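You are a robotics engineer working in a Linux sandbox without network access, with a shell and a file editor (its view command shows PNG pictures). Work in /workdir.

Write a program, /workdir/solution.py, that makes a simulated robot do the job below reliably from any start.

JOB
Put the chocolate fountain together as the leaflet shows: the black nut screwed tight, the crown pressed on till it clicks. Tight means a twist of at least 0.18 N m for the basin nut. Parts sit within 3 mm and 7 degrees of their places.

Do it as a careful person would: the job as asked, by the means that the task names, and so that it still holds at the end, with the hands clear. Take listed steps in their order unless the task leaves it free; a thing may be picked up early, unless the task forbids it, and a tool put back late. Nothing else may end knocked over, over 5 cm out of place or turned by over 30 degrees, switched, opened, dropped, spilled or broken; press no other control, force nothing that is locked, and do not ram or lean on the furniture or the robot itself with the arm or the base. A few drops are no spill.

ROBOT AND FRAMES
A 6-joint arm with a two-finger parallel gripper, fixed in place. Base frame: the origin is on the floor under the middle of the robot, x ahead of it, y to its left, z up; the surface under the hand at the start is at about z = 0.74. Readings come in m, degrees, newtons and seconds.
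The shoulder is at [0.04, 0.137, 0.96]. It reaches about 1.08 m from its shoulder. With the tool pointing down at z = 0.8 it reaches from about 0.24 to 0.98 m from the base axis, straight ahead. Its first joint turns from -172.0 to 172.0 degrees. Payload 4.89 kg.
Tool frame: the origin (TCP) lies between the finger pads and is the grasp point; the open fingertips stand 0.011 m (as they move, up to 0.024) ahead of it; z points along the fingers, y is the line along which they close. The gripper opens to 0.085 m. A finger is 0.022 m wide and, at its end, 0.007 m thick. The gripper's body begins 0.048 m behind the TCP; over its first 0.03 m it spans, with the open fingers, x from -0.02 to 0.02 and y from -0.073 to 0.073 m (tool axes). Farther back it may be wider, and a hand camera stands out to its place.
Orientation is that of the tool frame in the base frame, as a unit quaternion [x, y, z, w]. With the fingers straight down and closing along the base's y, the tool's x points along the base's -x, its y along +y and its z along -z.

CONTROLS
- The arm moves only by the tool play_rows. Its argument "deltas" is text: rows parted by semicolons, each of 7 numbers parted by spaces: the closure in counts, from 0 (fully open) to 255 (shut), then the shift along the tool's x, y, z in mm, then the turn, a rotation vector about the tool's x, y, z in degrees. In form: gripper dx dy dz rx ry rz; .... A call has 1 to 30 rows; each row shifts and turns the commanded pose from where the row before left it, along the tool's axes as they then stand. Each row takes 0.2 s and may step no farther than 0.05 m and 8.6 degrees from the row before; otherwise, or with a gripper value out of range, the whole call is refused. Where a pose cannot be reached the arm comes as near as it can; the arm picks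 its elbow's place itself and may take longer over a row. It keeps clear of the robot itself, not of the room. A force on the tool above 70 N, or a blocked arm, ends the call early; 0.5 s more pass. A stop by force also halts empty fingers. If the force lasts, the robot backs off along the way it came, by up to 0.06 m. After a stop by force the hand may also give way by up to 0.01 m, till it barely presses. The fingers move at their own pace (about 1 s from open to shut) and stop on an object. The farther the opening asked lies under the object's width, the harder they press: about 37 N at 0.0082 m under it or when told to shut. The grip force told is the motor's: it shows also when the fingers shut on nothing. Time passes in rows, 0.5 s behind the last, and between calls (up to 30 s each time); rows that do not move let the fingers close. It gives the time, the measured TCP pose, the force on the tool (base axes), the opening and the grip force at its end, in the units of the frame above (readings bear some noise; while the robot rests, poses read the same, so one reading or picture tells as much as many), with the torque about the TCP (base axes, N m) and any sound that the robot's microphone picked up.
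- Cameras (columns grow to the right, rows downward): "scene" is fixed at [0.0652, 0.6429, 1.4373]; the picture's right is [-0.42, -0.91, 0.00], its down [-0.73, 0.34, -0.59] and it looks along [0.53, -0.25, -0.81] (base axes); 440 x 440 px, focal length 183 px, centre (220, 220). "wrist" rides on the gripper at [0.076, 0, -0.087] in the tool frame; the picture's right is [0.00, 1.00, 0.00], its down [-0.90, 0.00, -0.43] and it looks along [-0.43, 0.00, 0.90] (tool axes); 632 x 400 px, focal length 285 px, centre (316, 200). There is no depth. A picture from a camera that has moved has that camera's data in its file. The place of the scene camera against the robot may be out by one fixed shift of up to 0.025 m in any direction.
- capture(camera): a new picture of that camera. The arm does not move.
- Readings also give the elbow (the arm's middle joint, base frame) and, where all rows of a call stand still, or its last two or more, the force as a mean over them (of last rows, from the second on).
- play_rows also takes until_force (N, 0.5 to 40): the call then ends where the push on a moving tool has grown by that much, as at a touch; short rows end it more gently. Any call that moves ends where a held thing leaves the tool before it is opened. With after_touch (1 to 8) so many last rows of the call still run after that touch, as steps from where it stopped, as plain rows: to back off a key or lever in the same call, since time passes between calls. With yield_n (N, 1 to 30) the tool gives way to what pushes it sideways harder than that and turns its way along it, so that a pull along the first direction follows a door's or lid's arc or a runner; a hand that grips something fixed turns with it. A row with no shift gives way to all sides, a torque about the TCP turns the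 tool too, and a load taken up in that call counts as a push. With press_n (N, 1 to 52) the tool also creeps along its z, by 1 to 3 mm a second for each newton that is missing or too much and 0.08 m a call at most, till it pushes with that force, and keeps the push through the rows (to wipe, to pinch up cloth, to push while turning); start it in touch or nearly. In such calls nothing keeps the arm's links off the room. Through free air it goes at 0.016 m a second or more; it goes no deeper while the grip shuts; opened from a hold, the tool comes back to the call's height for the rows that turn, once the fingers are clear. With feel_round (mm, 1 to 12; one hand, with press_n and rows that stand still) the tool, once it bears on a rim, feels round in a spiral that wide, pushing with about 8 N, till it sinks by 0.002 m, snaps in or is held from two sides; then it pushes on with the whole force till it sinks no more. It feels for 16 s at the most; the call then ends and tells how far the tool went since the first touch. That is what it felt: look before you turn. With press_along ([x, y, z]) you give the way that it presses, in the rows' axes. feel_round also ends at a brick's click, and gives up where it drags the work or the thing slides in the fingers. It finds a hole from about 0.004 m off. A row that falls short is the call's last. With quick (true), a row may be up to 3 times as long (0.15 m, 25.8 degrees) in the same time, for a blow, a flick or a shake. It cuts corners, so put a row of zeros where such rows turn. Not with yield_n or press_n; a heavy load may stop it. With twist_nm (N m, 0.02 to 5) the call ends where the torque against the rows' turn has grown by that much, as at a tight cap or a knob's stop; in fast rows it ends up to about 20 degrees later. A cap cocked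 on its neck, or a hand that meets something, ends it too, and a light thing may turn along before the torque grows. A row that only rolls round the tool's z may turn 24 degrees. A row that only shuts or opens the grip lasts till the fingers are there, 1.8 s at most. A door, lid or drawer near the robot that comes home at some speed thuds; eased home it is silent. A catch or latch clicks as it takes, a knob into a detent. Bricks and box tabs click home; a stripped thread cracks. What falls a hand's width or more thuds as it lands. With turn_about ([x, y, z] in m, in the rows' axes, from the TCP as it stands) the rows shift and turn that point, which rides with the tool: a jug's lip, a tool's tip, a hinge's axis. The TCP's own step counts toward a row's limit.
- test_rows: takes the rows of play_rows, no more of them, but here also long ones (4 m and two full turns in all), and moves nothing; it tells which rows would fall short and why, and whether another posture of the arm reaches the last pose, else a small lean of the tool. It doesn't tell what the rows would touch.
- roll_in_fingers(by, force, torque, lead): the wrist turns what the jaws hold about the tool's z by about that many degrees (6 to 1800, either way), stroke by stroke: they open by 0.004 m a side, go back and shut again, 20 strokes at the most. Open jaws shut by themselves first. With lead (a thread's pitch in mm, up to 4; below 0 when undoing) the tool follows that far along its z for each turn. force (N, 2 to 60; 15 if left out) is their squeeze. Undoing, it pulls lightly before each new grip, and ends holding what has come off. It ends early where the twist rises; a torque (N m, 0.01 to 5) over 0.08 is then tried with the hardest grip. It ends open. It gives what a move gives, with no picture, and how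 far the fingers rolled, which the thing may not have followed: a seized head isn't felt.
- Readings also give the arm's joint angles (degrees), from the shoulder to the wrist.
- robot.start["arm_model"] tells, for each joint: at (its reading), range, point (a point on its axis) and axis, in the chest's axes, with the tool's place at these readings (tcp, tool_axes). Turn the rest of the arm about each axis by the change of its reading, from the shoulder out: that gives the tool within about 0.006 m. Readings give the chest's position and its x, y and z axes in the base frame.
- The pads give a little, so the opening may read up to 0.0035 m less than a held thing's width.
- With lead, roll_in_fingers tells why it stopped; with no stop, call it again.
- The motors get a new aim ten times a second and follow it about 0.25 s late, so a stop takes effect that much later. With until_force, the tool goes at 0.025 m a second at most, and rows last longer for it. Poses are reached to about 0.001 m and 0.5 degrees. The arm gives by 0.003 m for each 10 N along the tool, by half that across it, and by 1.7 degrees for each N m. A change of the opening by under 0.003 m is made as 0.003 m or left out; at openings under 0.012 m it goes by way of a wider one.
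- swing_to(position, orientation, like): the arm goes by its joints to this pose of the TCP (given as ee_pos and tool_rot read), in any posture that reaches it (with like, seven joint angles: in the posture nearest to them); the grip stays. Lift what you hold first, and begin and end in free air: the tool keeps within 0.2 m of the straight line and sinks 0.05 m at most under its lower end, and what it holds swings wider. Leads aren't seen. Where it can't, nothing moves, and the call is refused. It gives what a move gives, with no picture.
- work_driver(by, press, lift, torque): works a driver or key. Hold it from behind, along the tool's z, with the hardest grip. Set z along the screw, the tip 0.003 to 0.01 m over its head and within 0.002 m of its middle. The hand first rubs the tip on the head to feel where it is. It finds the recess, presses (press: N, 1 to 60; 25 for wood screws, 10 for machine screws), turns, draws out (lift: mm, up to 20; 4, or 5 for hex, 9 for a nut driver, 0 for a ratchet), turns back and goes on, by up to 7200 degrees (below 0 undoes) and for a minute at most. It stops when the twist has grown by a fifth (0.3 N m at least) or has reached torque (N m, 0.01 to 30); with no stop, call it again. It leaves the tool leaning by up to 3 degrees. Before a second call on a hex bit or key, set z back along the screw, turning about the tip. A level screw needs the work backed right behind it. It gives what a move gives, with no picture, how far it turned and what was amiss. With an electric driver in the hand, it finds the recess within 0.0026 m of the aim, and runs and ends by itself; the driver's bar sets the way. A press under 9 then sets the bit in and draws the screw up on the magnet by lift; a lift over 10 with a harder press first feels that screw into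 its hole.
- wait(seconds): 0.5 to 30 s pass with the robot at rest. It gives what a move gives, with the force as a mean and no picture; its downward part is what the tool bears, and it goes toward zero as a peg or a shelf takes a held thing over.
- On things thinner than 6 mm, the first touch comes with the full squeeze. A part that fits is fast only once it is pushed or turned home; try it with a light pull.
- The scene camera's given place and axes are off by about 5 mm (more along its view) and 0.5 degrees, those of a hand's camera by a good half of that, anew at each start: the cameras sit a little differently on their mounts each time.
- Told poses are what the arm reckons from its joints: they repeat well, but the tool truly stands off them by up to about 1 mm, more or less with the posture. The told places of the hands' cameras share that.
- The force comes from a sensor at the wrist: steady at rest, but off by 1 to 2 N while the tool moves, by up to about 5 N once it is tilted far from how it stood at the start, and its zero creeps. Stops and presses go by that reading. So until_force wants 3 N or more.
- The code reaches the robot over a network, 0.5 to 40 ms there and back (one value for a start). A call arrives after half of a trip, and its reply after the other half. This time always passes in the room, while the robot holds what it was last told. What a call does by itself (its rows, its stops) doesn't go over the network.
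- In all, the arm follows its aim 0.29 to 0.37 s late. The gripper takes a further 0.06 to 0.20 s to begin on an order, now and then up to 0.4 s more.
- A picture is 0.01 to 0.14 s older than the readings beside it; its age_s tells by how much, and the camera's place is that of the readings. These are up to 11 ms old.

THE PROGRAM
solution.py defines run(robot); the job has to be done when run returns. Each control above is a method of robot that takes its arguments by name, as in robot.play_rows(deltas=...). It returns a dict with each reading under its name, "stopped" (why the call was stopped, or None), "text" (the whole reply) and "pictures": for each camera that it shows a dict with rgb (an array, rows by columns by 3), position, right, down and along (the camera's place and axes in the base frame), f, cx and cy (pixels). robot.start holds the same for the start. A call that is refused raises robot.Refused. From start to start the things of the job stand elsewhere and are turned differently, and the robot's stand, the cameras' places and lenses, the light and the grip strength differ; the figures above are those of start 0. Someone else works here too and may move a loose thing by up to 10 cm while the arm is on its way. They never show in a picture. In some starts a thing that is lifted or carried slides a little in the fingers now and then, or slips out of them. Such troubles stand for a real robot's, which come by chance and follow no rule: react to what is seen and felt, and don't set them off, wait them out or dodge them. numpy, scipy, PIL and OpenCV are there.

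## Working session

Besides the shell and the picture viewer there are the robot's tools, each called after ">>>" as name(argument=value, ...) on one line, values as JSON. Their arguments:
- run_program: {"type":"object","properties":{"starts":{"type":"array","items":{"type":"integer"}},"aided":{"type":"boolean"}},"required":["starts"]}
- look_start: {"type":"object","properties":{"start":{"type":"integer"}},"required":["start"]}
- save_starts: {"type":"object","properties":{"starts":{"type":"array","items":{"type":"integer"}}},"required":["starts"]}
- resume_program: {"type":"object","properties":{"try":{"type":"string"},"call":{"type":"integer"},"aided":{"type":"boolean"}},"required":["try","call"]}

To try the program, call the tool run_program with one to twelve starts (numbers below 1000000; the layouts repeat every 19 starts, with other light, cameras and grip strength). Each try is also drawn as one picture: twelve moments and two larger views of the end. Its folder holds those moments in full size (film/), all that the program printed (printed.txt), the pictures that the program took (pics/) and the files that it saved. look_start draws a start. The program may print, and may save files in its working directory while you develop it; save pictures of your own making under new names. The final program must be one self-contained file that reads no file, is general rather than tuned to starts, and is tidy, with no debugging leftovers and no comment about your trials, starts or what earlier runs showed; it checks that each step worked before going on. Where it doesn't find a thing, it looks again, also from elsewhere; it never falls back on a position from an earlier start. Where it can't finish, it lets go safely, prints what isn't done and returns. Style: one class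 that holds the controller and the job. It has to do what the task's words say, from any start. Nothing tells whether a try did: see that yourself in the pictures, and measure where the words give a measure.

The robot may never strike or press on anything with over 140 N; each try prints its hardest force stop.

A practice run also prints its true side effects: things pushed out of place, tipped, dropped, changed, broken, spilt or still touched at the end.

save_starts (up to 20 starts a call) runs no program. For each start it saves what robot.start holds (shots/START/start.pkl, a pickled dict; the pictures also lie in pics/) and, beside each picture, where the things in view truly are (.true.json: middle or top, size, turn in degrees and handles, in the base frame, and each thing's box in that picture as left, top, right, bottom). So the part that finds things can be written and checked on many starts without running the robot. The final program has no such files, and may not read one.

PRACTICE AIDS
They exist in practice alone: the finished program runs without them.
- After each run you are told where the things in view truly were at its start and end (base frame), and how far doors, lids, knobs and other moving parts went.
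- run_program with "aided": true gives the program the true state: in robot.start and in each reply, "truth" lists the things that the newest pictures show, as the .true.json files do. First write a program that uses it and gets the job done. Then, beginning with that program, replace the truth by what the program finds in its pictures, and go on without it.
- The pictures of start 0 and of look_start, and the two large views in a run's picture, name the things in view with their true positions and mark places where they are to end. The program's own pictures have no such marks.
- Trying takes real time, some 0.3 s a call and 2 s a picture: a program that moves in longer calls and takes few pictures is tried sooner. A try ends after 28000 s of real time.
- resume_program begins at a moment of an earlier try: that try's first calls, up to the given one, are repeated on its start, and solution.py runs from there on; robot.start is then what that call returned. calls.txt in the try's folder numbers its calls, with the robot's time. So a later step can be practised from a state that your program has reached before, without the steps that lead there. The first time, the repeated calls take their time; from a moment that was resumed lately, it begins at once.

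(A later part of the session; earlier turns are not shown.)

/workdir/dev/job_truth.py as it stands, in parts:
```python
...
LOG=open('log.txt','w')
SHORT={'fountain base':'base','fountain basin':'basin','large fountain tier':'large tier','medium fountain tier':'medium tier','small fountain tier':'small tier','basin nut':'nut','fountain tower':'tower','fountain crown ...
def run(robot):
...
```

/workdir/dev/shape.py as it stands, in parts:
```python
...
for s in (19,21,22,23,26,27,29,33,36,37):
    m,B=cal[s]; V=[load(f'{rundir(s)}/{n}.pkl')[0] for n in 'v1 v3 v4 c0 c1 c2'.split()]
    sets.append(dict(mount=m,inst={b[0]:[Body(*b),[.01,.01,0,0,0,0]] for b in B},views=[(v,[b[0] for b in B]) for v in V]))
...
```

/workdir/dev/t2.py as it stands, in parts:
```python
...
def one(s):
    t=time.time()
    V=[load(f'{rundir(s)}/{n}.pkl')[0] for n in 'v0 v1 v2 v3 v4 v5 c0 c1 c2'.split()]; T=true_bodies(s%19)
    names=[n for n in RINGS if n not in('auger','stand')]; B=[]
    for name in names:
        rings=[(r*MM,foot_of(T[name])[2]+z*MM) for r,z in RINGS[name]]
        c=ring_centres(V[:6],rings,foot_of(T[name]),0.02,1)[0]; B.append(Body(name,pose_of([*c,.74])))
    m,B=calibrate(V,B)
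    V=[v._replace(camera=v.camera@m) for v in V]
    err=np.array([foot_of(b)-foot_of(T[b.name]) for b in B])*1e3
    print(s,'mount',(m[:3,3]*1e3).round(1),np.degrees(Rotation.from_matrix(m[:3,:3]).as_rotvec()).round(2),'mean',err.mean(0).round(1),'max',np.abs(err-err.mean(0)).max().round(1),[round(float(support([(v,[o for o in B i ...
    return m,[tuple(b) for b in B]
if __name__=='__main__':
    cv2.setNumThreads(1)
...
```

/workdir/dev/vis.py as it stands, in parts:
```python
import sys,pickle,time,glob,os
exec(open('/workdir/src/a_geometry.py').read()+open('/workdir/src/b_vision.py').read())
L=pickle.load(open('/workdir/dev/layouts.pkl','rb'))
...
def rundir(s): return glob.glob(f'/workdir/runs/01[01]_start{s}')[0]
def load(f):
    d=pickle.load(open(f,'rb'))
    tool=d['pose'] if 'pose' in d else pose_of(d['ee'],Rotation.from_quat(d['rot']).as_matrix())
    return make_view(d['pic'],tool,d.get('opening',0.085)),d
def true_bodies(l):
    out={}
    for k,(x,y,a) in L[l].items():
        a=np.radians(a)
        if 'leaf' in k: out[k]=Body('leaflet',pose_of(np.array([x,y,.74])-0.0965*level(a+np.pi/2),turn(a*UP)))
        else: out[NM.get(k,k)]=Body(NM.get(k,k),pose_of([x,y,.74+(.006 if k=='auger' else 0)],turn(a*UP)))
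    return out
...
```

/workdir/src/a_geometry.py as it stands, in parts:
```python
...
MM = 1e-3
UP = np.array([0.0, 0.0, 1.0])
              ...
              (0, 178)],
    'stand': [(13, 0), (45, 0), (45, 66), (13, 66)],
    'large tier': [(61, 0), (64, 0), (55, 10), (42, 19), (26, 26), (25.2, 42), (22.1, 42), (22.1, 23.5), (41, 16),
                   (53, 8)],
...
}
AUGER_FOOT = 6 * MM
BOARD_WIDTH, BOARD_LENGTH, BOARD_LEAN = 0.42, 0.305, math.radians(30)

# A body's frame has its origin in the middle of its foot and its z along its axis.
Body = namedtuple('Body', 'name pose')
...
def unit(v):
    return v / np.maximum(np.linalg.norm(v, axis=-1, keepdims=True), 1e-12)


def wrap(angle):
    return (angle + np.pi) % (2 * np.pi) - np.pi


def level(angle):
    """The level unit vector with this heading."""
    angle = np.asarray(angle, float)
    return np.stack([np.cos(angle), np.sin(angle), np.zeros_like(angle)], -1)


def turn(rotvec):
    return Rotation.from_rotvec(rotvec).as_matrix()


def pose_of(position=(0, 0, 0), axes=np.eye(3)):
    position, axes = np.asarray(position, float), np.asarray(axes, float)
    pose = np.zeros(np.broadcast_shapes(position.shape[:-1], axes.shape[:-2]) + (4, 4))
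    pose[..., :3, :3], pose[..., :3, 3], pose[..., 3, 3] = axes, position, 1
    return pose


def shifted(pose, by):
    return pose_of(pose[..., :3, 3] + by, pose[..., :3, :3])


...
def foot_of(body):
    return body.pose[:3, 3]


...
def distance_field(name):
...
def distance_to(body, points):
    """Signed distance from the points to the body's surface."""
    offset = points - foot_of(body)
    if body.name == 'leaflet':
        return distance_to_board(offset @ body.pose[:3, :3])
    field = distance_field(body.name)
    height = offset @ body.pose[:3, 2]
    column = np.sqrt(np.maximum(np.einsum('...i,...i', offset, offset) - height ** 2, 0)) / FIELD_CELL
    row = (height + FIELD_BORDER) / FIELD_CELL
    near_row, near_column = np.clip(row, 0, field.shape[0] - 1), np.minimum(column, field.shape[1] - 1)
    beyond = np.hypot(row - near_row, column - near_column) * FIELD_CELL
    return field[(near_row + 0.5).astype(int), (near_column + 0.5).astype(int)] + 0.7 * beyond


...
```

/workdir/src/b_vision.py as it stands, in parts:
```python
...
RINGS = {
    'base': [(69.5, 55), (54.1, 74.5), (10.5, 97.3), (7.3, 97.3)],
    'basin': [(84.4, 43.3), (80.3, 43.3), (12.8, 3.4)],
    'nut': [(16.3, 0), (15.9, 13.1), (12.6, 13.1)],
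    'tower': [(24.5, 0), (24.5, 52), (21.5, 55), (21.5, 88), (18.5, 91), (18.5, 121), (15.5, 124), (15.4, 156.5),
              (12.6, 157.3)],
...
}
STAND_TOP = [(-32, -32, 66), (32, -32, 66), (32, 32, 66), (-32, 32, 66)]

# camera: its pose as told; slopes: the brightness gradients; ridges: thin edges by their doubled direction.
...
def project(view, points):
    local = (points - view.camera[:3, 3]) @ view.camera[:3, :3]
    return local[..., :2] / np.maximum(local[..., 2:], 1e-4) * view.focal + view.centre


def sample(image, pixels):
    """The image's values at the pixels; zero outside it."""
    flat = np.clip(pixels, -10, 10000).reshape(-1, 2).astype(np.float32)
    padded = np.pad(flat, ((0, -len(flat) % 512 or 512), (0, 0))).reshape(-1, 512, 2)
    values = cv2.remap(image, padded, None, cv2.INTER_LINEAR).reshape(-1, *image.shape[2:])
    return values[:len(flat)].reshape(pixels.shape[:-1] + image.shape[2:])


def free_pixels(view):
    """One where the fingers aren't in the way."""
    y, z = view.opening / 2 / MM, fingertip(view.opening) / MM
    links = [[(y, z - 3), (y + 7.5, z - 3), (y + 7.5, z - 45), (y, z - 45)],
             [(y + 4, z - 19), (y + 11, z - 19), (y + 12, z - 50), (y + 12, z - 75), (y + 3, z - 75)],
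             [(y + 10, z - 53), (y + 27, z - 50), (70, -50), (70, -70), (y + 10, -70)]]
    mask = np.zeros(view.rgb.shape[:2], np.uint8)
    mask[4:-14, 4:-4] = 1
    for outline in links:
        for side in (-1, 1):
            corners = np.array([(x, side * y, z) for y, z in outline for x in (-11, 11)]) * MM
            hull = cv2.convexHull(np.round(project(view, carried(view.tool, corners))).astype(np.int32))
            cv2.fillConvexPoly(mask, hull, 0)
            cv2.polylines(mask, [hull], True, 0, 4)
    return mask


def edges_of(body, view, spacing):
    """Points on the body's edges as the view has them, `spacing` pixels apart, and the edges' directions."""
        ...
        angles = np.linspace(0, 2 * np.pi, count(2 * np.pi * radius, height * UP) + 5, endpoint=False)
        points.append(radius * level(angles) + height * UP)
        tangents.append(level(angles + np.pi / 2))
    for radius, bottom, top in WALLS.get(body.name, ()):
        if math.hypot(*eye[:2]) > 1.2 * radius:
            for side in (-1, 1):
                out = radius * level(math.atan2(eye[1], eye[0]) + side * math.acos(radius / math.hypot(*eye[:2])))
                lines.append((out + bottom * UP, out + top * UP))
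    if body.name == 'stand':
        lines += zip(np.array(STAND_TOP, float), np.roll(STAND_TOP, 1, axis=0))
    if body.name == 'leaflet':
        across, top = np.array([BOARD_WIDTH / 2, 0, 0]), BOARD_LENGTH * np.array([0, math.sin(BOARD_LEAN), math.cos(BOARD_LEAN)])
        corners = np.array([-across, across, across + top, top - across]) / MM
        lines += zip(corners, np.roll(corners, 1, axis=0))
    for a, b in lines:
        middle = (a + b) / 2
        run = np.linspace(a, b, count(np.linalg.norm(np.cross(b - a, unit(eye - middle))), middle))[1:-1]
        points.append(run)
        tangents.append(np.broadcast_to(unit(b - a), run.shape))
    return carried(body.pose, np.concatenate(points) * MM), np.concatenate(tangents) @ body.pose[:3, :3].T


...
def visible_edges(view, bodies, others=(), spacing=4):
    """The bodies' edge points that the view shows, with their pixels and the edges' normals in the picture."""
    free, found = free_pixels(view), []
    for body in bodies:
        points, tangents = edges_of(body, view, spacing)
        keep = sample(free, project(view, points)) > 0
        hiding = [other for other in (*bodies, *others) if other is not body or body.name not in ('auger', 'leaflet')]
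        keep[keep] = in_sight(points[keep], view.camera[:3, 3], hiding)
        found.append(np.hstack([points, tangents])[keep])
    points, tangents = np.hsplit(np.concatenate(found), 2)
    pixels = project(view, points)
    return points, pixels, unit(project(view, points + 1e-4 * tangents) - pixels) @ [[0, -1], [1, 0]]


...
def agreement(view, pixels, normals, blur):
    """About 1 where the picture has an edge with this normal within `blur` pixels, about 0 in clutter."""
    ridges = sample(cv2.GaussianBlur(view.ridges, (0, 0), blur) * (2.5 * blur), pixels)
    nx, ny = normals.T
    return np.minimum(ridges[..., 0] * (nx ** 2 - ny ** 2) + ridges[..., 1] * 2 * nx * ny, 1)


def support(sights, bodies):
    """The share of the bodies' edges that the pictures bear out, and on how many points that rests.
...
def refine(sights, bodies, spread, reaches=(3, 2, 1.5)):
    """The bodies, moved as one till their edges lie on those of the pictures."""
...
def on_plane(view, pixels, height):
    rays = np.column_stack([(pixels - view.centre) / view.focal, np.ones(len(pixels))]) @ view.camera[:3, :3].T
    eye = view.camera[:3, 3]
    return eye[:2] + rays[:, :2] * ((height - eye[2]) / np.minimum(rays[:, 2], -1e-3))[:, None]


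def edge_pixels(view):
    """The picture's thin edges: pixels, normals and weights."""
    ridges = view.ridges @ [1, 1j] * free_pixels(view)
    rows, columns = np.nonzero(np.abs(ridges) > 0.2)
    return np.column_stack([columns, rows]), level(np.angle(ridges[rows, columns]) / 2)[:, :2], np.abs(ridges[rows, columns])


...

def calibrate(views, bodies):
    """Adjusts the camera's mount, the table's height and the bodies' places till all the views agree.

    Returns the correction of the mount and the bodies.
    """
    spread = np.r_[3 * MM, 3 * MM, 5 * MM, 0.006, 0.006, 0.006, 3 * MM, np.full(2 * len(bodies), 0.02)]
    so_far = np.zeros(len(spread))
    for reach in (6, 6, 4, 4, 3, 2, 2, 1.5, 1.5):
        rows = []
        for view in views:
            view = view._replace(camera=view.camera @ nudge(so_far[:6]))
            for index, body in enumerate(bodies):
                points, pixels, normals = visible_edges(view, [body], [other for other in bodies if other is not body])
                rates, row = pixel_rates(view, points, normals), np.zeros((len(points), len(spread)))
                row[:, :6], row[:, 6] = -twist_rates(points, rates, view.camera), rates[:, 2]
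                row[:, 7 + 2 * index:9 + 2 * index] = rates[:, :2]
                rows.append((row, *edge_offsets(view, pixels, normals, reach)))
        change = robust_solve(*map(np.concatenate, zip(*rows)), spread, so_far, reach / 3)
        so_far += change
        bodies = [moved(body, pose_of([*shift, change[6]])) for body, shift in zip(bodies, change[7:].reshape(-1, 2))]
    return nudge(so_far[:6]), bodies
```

View /workdir/dev/m.png

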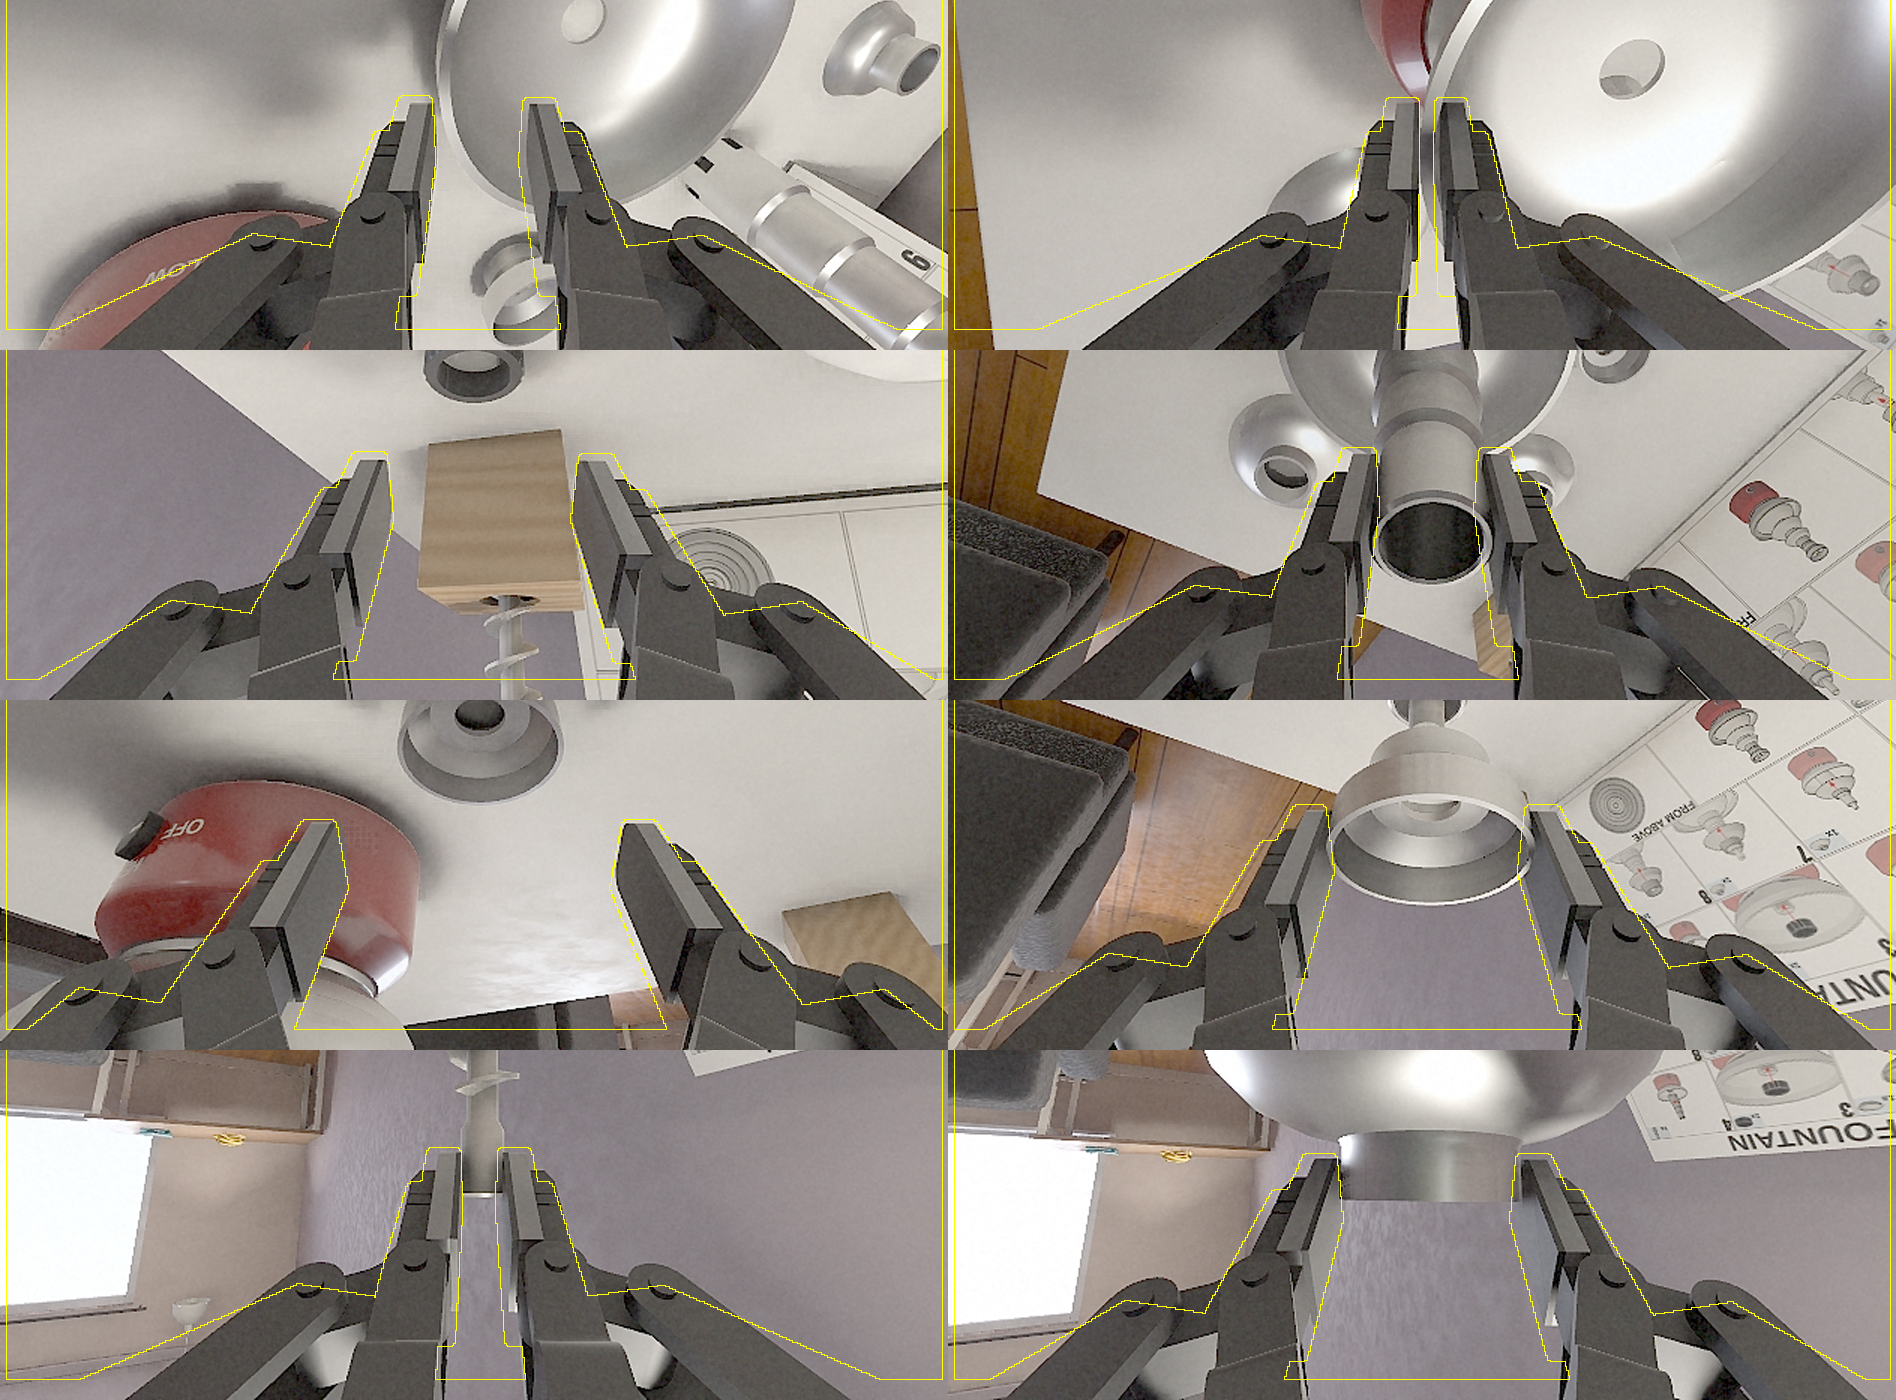

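```bash
cd /workdir; python3 - <<'E'
p='src/b_vision.py'; s=open(p).read()
s=s.replace("[(y + 4, z - 19), (y + 11, z - 19),","[(y + 4, z - 15), (y + 11, z - 15),").replace("[(y + 10, z - 53), (y + 27, z - 50), (70, -50)","[(y + 10, z - 51), (y + 27, z - 44), (70, -52)")
s=s.replace("STAND_TOP = [(-32, -32, 66), (32, -32, 66), (32, 32, 66), (-32, 32, 66)]\n","")
a=s.index("    if body.name == 'stand':"); b=s.index("    for a, b in lines:")
s=s[:a]+'''    if body.name == 'stand':
        low = np.array([(-1, -1, 0), (1, -1, 0), (1, 1, 0), (-1, 1, 0)]) * STAND_WIDTH / 2 / MM
        high = low + STAND_HEIGHT / MM * UP
        lines += [*zip(high, np.roll(high, 1, axis=0)), *zip(low, np.roll(low, 1, axis=0)), *zip(low, high)]
    if body.name == 'leaflet':
        across = np.array([BOARD_WIDTH / 2, 0, 0])
        top = BOARD_LENGTH * np.array([0, math.sin(BOARD_LEAN), math.cos(BOARD_LEAN)])
        corners = np.array([-across, across, across + top, top - across]) / MM
        lines += zip(corners, np.roll(corners, 1, axis=0))
'''+s[b:]
s=s.replace('''def calibrate(views''','''def square_poses(views, height, middle, reach, count):
    """The likeliest places and headings of the stand's top, by the votes of all edge pixels."""
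    cell, headings = 3 * MM, 48
    bins = int(2 * reach / cell)
    corner = middle[:2] - reach
    votes = np.zeros(headings * bins * bins)
    for view in views:
        spots, steps, weights = edges_on_plane(view, height)
        for side in (-1, 1):
            ahead = side * unit(steps)
            heading = np.round(np.arctan2(ahead[:, 1], ahead[:, 0]) / (2 * np.pi) * headings).astype(int) % headings
            along = np.linspace(-0.45, 0.45, 20)[:, None, None]
            cells = np.floor((spots + STAND_WIDTH * (along * ahead + ahead @ [[0, 0.5], [-0.5, 0]]) - corner) / cell)
            inside = np.all((cells >= 0) & (cells < bins), axis=-1)
            index = (heading * bins + cells[..., 0]) * bins + cells[..., 1]
            votes += np.bincount(index[inside].astype(int), (weights * inside)[inside], len(votes))
    votes = ndimage.gaussian_filter(votes.reshape(headings, bins, bins).astype(np.float32), 0.8, mode='wrap')
    total = np.sqrt(votes).reshape(4, -1, bins, bins).sum(0)
    return [((corner + (top + 0.5) * cell), total[:, top[0], top[1]].argmax() * 2 * np.pi / headings)
            for top in peaks_of(total.max(0), count)]


def straight_lines(views, height, count):
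    """The longest straight edges on a level plane, each as the heading of its normal and its distance from the origin."""
    spots, steps, weights = map(np.concatenate, zip(*(edges_on_plane(view, height) for view in views)))
    cell, bins, headings = 4 * MM, 400, np.radians(np.arange(360))
    votes = np.zeros((len(headings), bins))
    for tally, normal in zip(votes, level(headings)[:, :2]):
        cells = (spots @ normal / cell).astype(int)
        fitting = (np.abs(unit(steps) @ normal) < 0.12) & (cells > 0) & (cells < bins)
        tally += np.bincount(cells[fitting], weights[fitting], bins)
    return [(headings[row], (column + 0.5) * cell) for row, column in peaks_of(votes, count)]


def calibrate(views''')
a=s.index("def edge_pixels"); b=s.index("def square_poses")
s=s[:a]+'''def edges_on_plane(view, height):
    """The picture's thin edges cast on a level plane: their places, directions and the lengths they count for."""
    ridges = view.ridges @ [1, 1j] * free_pixels(view)
    rows, columns = np.nonzero(np.abs(ridges) > 0.2)
    pixels, ridges = np.column_stack([columns, rows]), ridges[rows, columns]
    spots = on_plane(view, pixels, height)
    steps = on_plane(view, pixels + level(np.angle(ridges) / 2 + np.pi / 2)[:, :2], height) - spots
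    return spots, steps, np.abs(ridges) * np.minimum(np.linalg.norm(steps, axis=1), 2.5 * MM)


def peaks_of(values, count):
    tops = np.argwhere(values == ndimage.maximum_filter(values, 7))
    return tops[np.argsort(-values[tuple(tops.T)])[:count]]


def ring_centres(views, rings, middle, reach, count):
    """The likeliest places of an upright axis with these rings (radius, z), by the votes of all edge pixels."""
    cell = 2 * MM
    bins = int(2 * reach / cell)
    corner = middle[:2] - reach
    total = 0
    for radius, height in rings:
        spots, steps, weights = map(np.concatenate, zip(*(edges_on_plane(view, height) for view in views)))
        votes = np.zeros((bins, bins), np.float32)
        for side in (-radius, radius):
            cells = np.floor((spots + side * unit(steps) @ [[0, 1], [-1, 0]] - corner) / cell).astype(int)
            inside = np.all((cells >= 0) & (cells < bins), axis=1)
            np.add.at(votes, tuple(cells[inside].T), weights[inside])
        blur = 1 + radius / 0.06
        sharp = cv2.GaussianBlur(votes, (0, 0), blur) - cv2.GaussianBlur(votes, (0, 0), 4 * blur)
        total = total + blur * np.sqrt(np.maximum(sharp, 0))
    return corner + (peaks_of(total, count) + 0.5) * cell


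'''+s[b:]
open(p,'w').write(s)
p='src/a_geometry.py'; s=open(p).read()
s=s.replace("    'stand': [(13, 0), (45, 0), (45, 66), (13, 66)],\n","    'stand': [(0, 0), (45, 0), (45, 66), (0, 66)],\n")
s=s.replace("AUGER_FOOT = 6 * MM\n","AUGER_FOOT = 6 * MM\nSTAND_WIDTH, STAND_HEIGHT = 64 * MM, 66 * MM\n")
s=s.replace('''    field = distance_field(body.name)
''','''    if body.name == 'stand':
        gaps = np.abs(offset @ body.pose[:3, :3] - STAND_HEIGHT / 2 * UP) - np.array([STAND_WIDTH, STAND_WIDTH, STAND_HEIGHT]) / 2
        return np.linalg.norm(np.maximum(gaps, 0), axis=-1) + np.minimum(gaps.max(-1), 0)
    field = distance_field(body.name)
''')
open(p,'w').write(s)
E
cd dev; cat > t4.py <<'E'
from vis import *
from multiprocessing import Pool
C=pickle.load(open('cal.pkl','rb'))
def views(s): 
    V=[load(f'{rundir(s)}/{n}.pkl')[0] for n in 'v0 v1 v2 v3 v4 v5 c0 c1 c2'.split()]
    return [v._replace(camera=v.camera@C[s][0]) for v in V]
def one(s):
    V=views(s); T=true_bodies(s%19); t=time.time(); z=C[s][1][0][1][2,3]
    P=square_poses(V,z+STAND_HEIGHT,foot_of(T['base']),0.55,20); t1=time.time()-t
    B=[Body(*b) for b in C[s][1]]
    out=[]
    for c,a in P:
        b=Body('stand',pose_of([*c,z],turn(a*UP))); S=[(v,B) for v in V]
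        b=refine(S,[b],[.005,.005,0,0,0,.1])[0]; sc,n=support(S,[b]); out.append((sc,n,np.linalg.norm(foot_of(b)-foot_of(T['stand']))*1e3))
    k=[i for i,o in enumerate(out) if o[2]<10]
    r='%d stand rank %s true %s other %s'%(s,k,[np.round(out[i],2).tolist() for i in k[:1]],np.round(max(o for o in out if o[2]>10),2))
    t=time.time(); Ls=straight_lines(V,z,20); t2=time.time()-t
    for n in ('leaflet','leaflet2'):
        if n in T:
            b=T[n]; nn=b.pose[:3,1]; k=[(i,round(np.degrees(wrap(h-math.atan2(nn[1],nn[0]))),1),round((d-level(h)@foot_of(b))*1e3)) for i,(h,d) in enumerate(Ls) if abs(wrap(h-math.atan2(nn[1],nn[0])))<.04 and abs(d-level(h)@foot_of(b))<.015]
            r+=' %s %s sup %s'%(n,k,np.round(support([(v,B) for v in V],[b]),2))
    print(r.replace('np.float64',''),'%.1f %.1f'%(t1,t2),flush=True)
if __name__=='__main__':
    cv2.setNumThreads(1); Pool(2).map(one,range(19,38),1)
E
export OMP_NUM_THREADS=1 OPENBLAS_NUM_THREADS=1; python3 t4.py
```

```text
20 stand rank [] true [] other [2.6000e-01 2.9400e+02 3.8263e+02] leaflet [(4, (1.0), 4), (5, (-1.0), 2)] sup [  0.55 383.  ] 0.8 1.8
19 stand rank [17] true [[0.62, 249.0, 1.08]] other [1.7000e-01 3.7600e+02 4.3457e+02] leaflet [(3, (-1.0), 4)] sup [  0.61 427.  ] leaflet2 [(9, (0.0), 10)] sup [  0.57 155.  ] 0.9 1.5
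21 stand rank [0] true [[0.74, 335.0, 2.53]] other [2.2000e-01 4.1300e+02 3.7129e+02] leaflet [(2, (0.0), 9)] sup [4.10e-01 5.06e+02] leaflet2 [(8, (-1.0), 10), (16, (0.0), -14)] sup [ 0.7 97. ] 0.6 1.6
22 stand rank [0] true [[0.66, 398.0, 1.82]] other [1.6000e-01 1.0000e+02 3.2154e+02] leaflet [(2, (0.0), 7)] sup [4.40e-01 4.75e+02] 0.6 1.6
23 stand rank [1] true [[0.72, 229.0, 1.43]] other [1.1000e-01 1.3500e+02 3.5199e+02] leaflet [(2, (0.0), 8)] sup [  0.53 438.  ] 0.7 1.5
24 stand rank [0] true [[0.67, 507.0, 0.33]] other [1.700e-01 4.760e+02 1.856e+01] leaflet [(2, (0.0), 3)] sup [3.60e-01 5.34e+02] 0.6 1.5
25 stand rank [0] true [[0.6, 342.0, 2.34]] other [1.7000e-01 5.4600e+02 3.7639e+02] leaflet [(1, (0.0), 2)] sup [4.3e-01 5.2e+02] leaflet2 [(18, (0.0), 4)] sup [  0.68 209.  ] 0.6 1.3
26 stand rank [0] true [[0.66, 566.0, 2.15]] other [1.8000e-01 4.2400e+02 3.2304e+02] leaflet [(2, (-1.0), 8)] sup [3.6e-01 5.3e+02] 0.5 1.3
27 stand rank [0] true [[0.63, 385.0, 0.79]] other [2.0000e-01 4.1500e+02 4.5417e+02] leaflet [(2, (0.0), 4)] sup [  0.58 499.  ] leaflet2 [(10, (0.0), -2), (12, (2.0), 1)] sup [  0.57 163.  ] 0.6 1.4
28 stand rank [0] true [[0.64, 361.0, 1.93]] other [1.5000e-01 1.9200e+02 3.1112e+02] leaflet [(4, (0.0), 2), (5, (-1.0), 8)] sup [3.30e-01 3.71e+02] 0.6 1.4
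29 stand rank [0] true [[0.62, 322.0, 1.17]] other [1.9000e-01 4.8700e+02 2.9985e+02] leaflet [(2, (0.0), 5)] sup [  0.55 439.  ] 0.5 1.2
30 stand rank [0] true [[0.68, 373.0, 1.2]] other [1.300e-01 5.100e+02 4.627e+01] leaflet [(2, (0.0), 7)] sup [4.00e-01 5.12e+02] leaflet2 [(16, (1.0), -1)] sup [ 0.4 98. ] 0.5 1.3
31 stand rank [0] true [[0.65, 333.0, 2.1]] other [1.900e-01 3.020e+02 2.021e+01] leaflet [(3, (1.0), 2)] sup [  0.62 395.  ] leaflet2 [(7, (0.0), 0)] sup [  0.59 250.  ] 0.5 0.9
32 stand rank [0] true [[0.62, 415.0, 0.93]] other [1.8000e-01 4.6800e+02 4.1973e+02] leaflet [(2, (1.0), 7)] sup [4.40e-01 6.21e+02] leaflet2 [(6, (-1.0), 10), (13, (-2.0), 2)] sup [  0.61 176.  ] 0.4 1.2
33 stand rank [0] true [[0.6, 328.0, 3.29]] other [2.4000e-01 4.2400e+02 4.7796e+02] leaflet [(2, (-1.0), 1)] sup [  0.67 511.  ] leaflet2 [(6, (1.0), 0)] sup [  0.63 173.  ] 0.5 1.3
34 stand rank [0] true [[0.65, 301.0, 0.93]] other [1.8000e-01 4.9500e+02 4.1358e+02] leaflet [(1, (-1.0), 7)] sup [3.80e-01 5.24e+02] leaflet2 [] sup [  0.52 210.  ] 0.5 1.2
35 stand rank [0] true [[0.65, 357.0, 1.9]] other [1.4000e-01 9.2000e+01 2.6797e+02] leaflet [(1, (0.0), 3)] sup [4.40e-01 4.62e+02] leaflet2 [(13, (0.0), 5)] sup [  0.67 209.  ] 0.5 1.3
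36 stand rank [1] true [[0.63, 283.0, 2.5]] other [1.6000e-01 4.2300e+02 3.2772e+02] leaflet [(3, (1.0), 5)] sup [  0.58 443.  ] 0.4 1.2
37 stand rank [0] true [[0.66, 330.0, 1.04]] other [1.8000e-01 3.7400e+02 4.5883e+02] leaflet [(3, (-1.0), 4)] sup [4.40e-01 4.79e+02] 0.5 1.1
```

```bash
cd /workdir; python3 - <<'E'
p='src/b_vision.py'; s=open(p).read()
s=s.replace('''    pixels = project(view, points)
    return points, pixels, unit(project(view, points + 1e-4 * tangents) - pixels) @ [[0, -1], [1, 0]]
''','''    return (points, *project_edges(view, points, tangents))
''')
s=s.replace('''def sample(image''','''def project_edges(view, points, tangents):
    """The pixels of points on edges, and the edges' normals in the picture."""
    pixels = project(view, points)
    return pixels, unit(project(view, points + 1e-4 * tangents) - pixels) @ [[0, -1], [1, 0]]


def sample(image''')
s=s.replace("    nx, ny = normals.T\n    return np.minimum","    nx, ny = normals[..., 0], normals[..., 1]\n    return np.minimum")
s=s.replace('''    return [((corner + (top + 0.5) * cell), total[:, top[0], top[1]].argmax() * 2 * np.pi / headings)
            for top in peaks_of(total.max(0), count)]
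''','''    return [(corner + (top + 0.5) * cell, total[:, top[0], top[1]].argmax() * 2 * np.pi / headings)
            for top in peaks_of(total.max(0), count)]
''')
s=s.replace('''def calibrate(views''','''def candidates(name, views, table, middle, reach, count):
    """Where a thing may stand upright on the table, within `reach` of `middle`."""
    if name == 'stand':
        places = square_poses(views, table + STAND_HEIGHT, middle, reach, count)
    else:
        rings = [(radius * MM, table + height * MM) for radius, height in RINGS[name]]
        places = [(centre, 0) for centre in ring_centres(views, rings, middle, reach, count)]
    return [Body(name, pose_of([*centre, table], turn(heading * UP))) for centre, heading in places]


def leaflet_candidates(views, table):
    """For each long straight edge on the table, the likeliest leaflet with its foot along it."""
    found = []
    for heading, distance in straight_lines(views, table, 30):
        board = Body('leaflet', pose_of(distance * level(heading) + table * UP, turn((heading - np.pi / 2) * UP)))
        slides = np.arange(-1, 1, 5 * MM)[:, None] * board.pose[:3, 0]
        points, tangents = edges_of(board, views[0]._replace(camera=shifted(board.pose, 0.6 * UP)), 6)
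        total = 0
        for view in views:
            pixels, normals = project_edges(view, points + slides[:, None], tangents)
            total = total + ((agreement(view, pixels, normals, 2) - 0.2) * sample(free_pixels(view), pixels)).sum(1)
        found.append(Body('leaflet', shifted(board.pose, slides[np.argmax(total)])))
    return found


def calibrate(views''')
open(p,'w').write(s)
E
cd dev; cat > t5.py <<'E'
from t4 import *
np.set_printoptions(suppress=True)
def one(s):
    V=views(s); T=true_bodies(s%19); t=time.time(); z=C[s][1][0][1][2,3]
    B=[Body(*b) for b in C[s][1]]; S=[(v,B) for v in V]; out=[]
    P=leaflet_candidates(V,z); t1=time.time()-t
    for b in P:
        b=refine(S,[b],[.01,.01,0,0,0,.03],(5,3,2))[0]; sc,n=support(S,[b]); e=None
        for k in ('leaflet','leaflet2'):
            if k in T:
                d=np.linalg.inv(T[k].pose)@b.pose
                if np.linalg.norm(d[:3,3])<.1: e='%s[%.0f %.0f %.1f]'%(k[7:],d[0,3]*1e3,d[1,3]*1e3,np.degrees(d[1,0]))
        out.append((round(float(sc),2),n,e))
    out.sort(key=lambda o:-(o[0]-.25)*o[1])
    print(s,'leaflet2' in T,' '.join('%.2f/%d%s'%(a,b,c or '') for a,b,c in out[:7]),'%.1f %.1f'%(t1,time.time()-t),flush=True)
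if __name__=='__main__':
    cv2.setNumThreads(1); Pool(2).map(one,range(19,38),1)
E
export OMP_NUM_THREADS=1 OPENBLAS_NUM_THREADS=1; python3 t5.py
```

```text
20 False 0.62/378[2 4 0.9] 0.71/276 0.57/386[3 2 -0.3] 0.63/196 0.39/508 0.34/461 0.50/85 3.4 4.9
19 True 0.69/424[-1 2 -0.4] 0.55/403[0 8 1.6] 0.67/271 0.67/270 0.67/191 0.44/411[-3 9 -3.0] 0.53/1782[-11 11 1.4] 3.3 4.9
21 True 0.73/481[6 7 -0.9] 0.73/478[7 8 -0.3] 0.67/322 0.67/320 0.65/209 0.69/962[-10 12 0.2] 0.33/409 3.4 4.9
22 False 0.74/443[7 6 -0.0] 0.58/297 0.58/296 0.78/166 0.32/355 0.75/45 0.32/302 3.4 4.9
24 False 0.67/532[-1 4 0.4] 0.64/305 0.64/305 0.56/245 0.57/119 0.65/62 0.63/54 3.4 4.8
23 False 0.74/433[5 7 -0.3] 0.64/335 0.65/325 0.62/212 0.37/536 0.70/81 0.56/85 3.4 4.9
25 True 0.68/516[1 2 0.3] 0.67/2042[-1 4 -0.1] 0.57/256 0.59/239 0.59/239 0.42/1762[-24 56 -0.0] 0.76/49 3.2 4.7
26 False 0.71/518[4 7 -0.5] 0.67/361 0.66/361 0.63/197 0.62/101 0.34/362 0.53/98 3.2 4.7
27 True 0.74/484[5 5 -0.4] 0.46/477[1 12 -2.6] 0.60/261 0.60/261 0.61/225 0.64/1622[-0 -1 -0.0] 0.63/1582[-2 0 0.6] 3.3 4.8
28 False 0.62/361[8 7 -0.2] 0.60/364[1 2 0.4] 0.66/306 0.66/304 0.58/248 0.59/91 0.30/352 3.4 5.0
29 False 0.64/428[8 5 -0.0] 0.64/324 0.60/288 0.48/413[13 10 4.1] 0.67/193 0.68/103 0.34/349 3.3 4.7
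30 True 0.63/494[4 7 -0.3] 0.66/333 0.66/326 0.65/200 0.66/1002[-5 2 0.4] 0.55/962[-16 12 0.5] 0.32/347 3.4 4.8
31 True 0.67/390[2 1 0.6] 0.71/2512[1 -1 0.1] 0.51/293 0.65/177 0.57/221 0.64/179 0.81/69 3.1 4.6
32 True 0.58/611[1 5 1.3] 0.60/299 0.59/301 0.61/255 0.62/1702[-9 0 0.1] 0.54/1772[-2 5 0.0] 0.44/1472[-33 47 -0.6] 3.3 4.7
33 True 0.73/515[7 3 -0.9] 0.61/252 0.61/251 0.76/1732[0 -2 0.0] 0.71/168 0.42/1692[-6 8 -3.7] 0.42/166 3.5 5.1
34 True 0.68/518[3 6 -0.9] 0.63/267 0.62/262 0.60/212 0.61/1962[-16 10 -2.0] 0.55/2002[-13 5 -2.5] 0.49/74 3.4 4.9
35 True 0.76/456[1 3 0.4] 0.69/2042[-1 6 -0.1] 0.57/247 0.67/186 0.54/202 0.64/50 0.46/84 3.4 4.9
36 False 0.72/441[1 5 1.3] 0.61/364 0.54/361 0.47/446[8 6 4.2] 0.62/205 0.38/462 0.65/99 3.5 5.0
37 False 0.70/459[4 6 -0.8] 0.58/330 0.57/304 0.69/178 0.67/102 0.38/322 0.59/54 3.2 4.6
```

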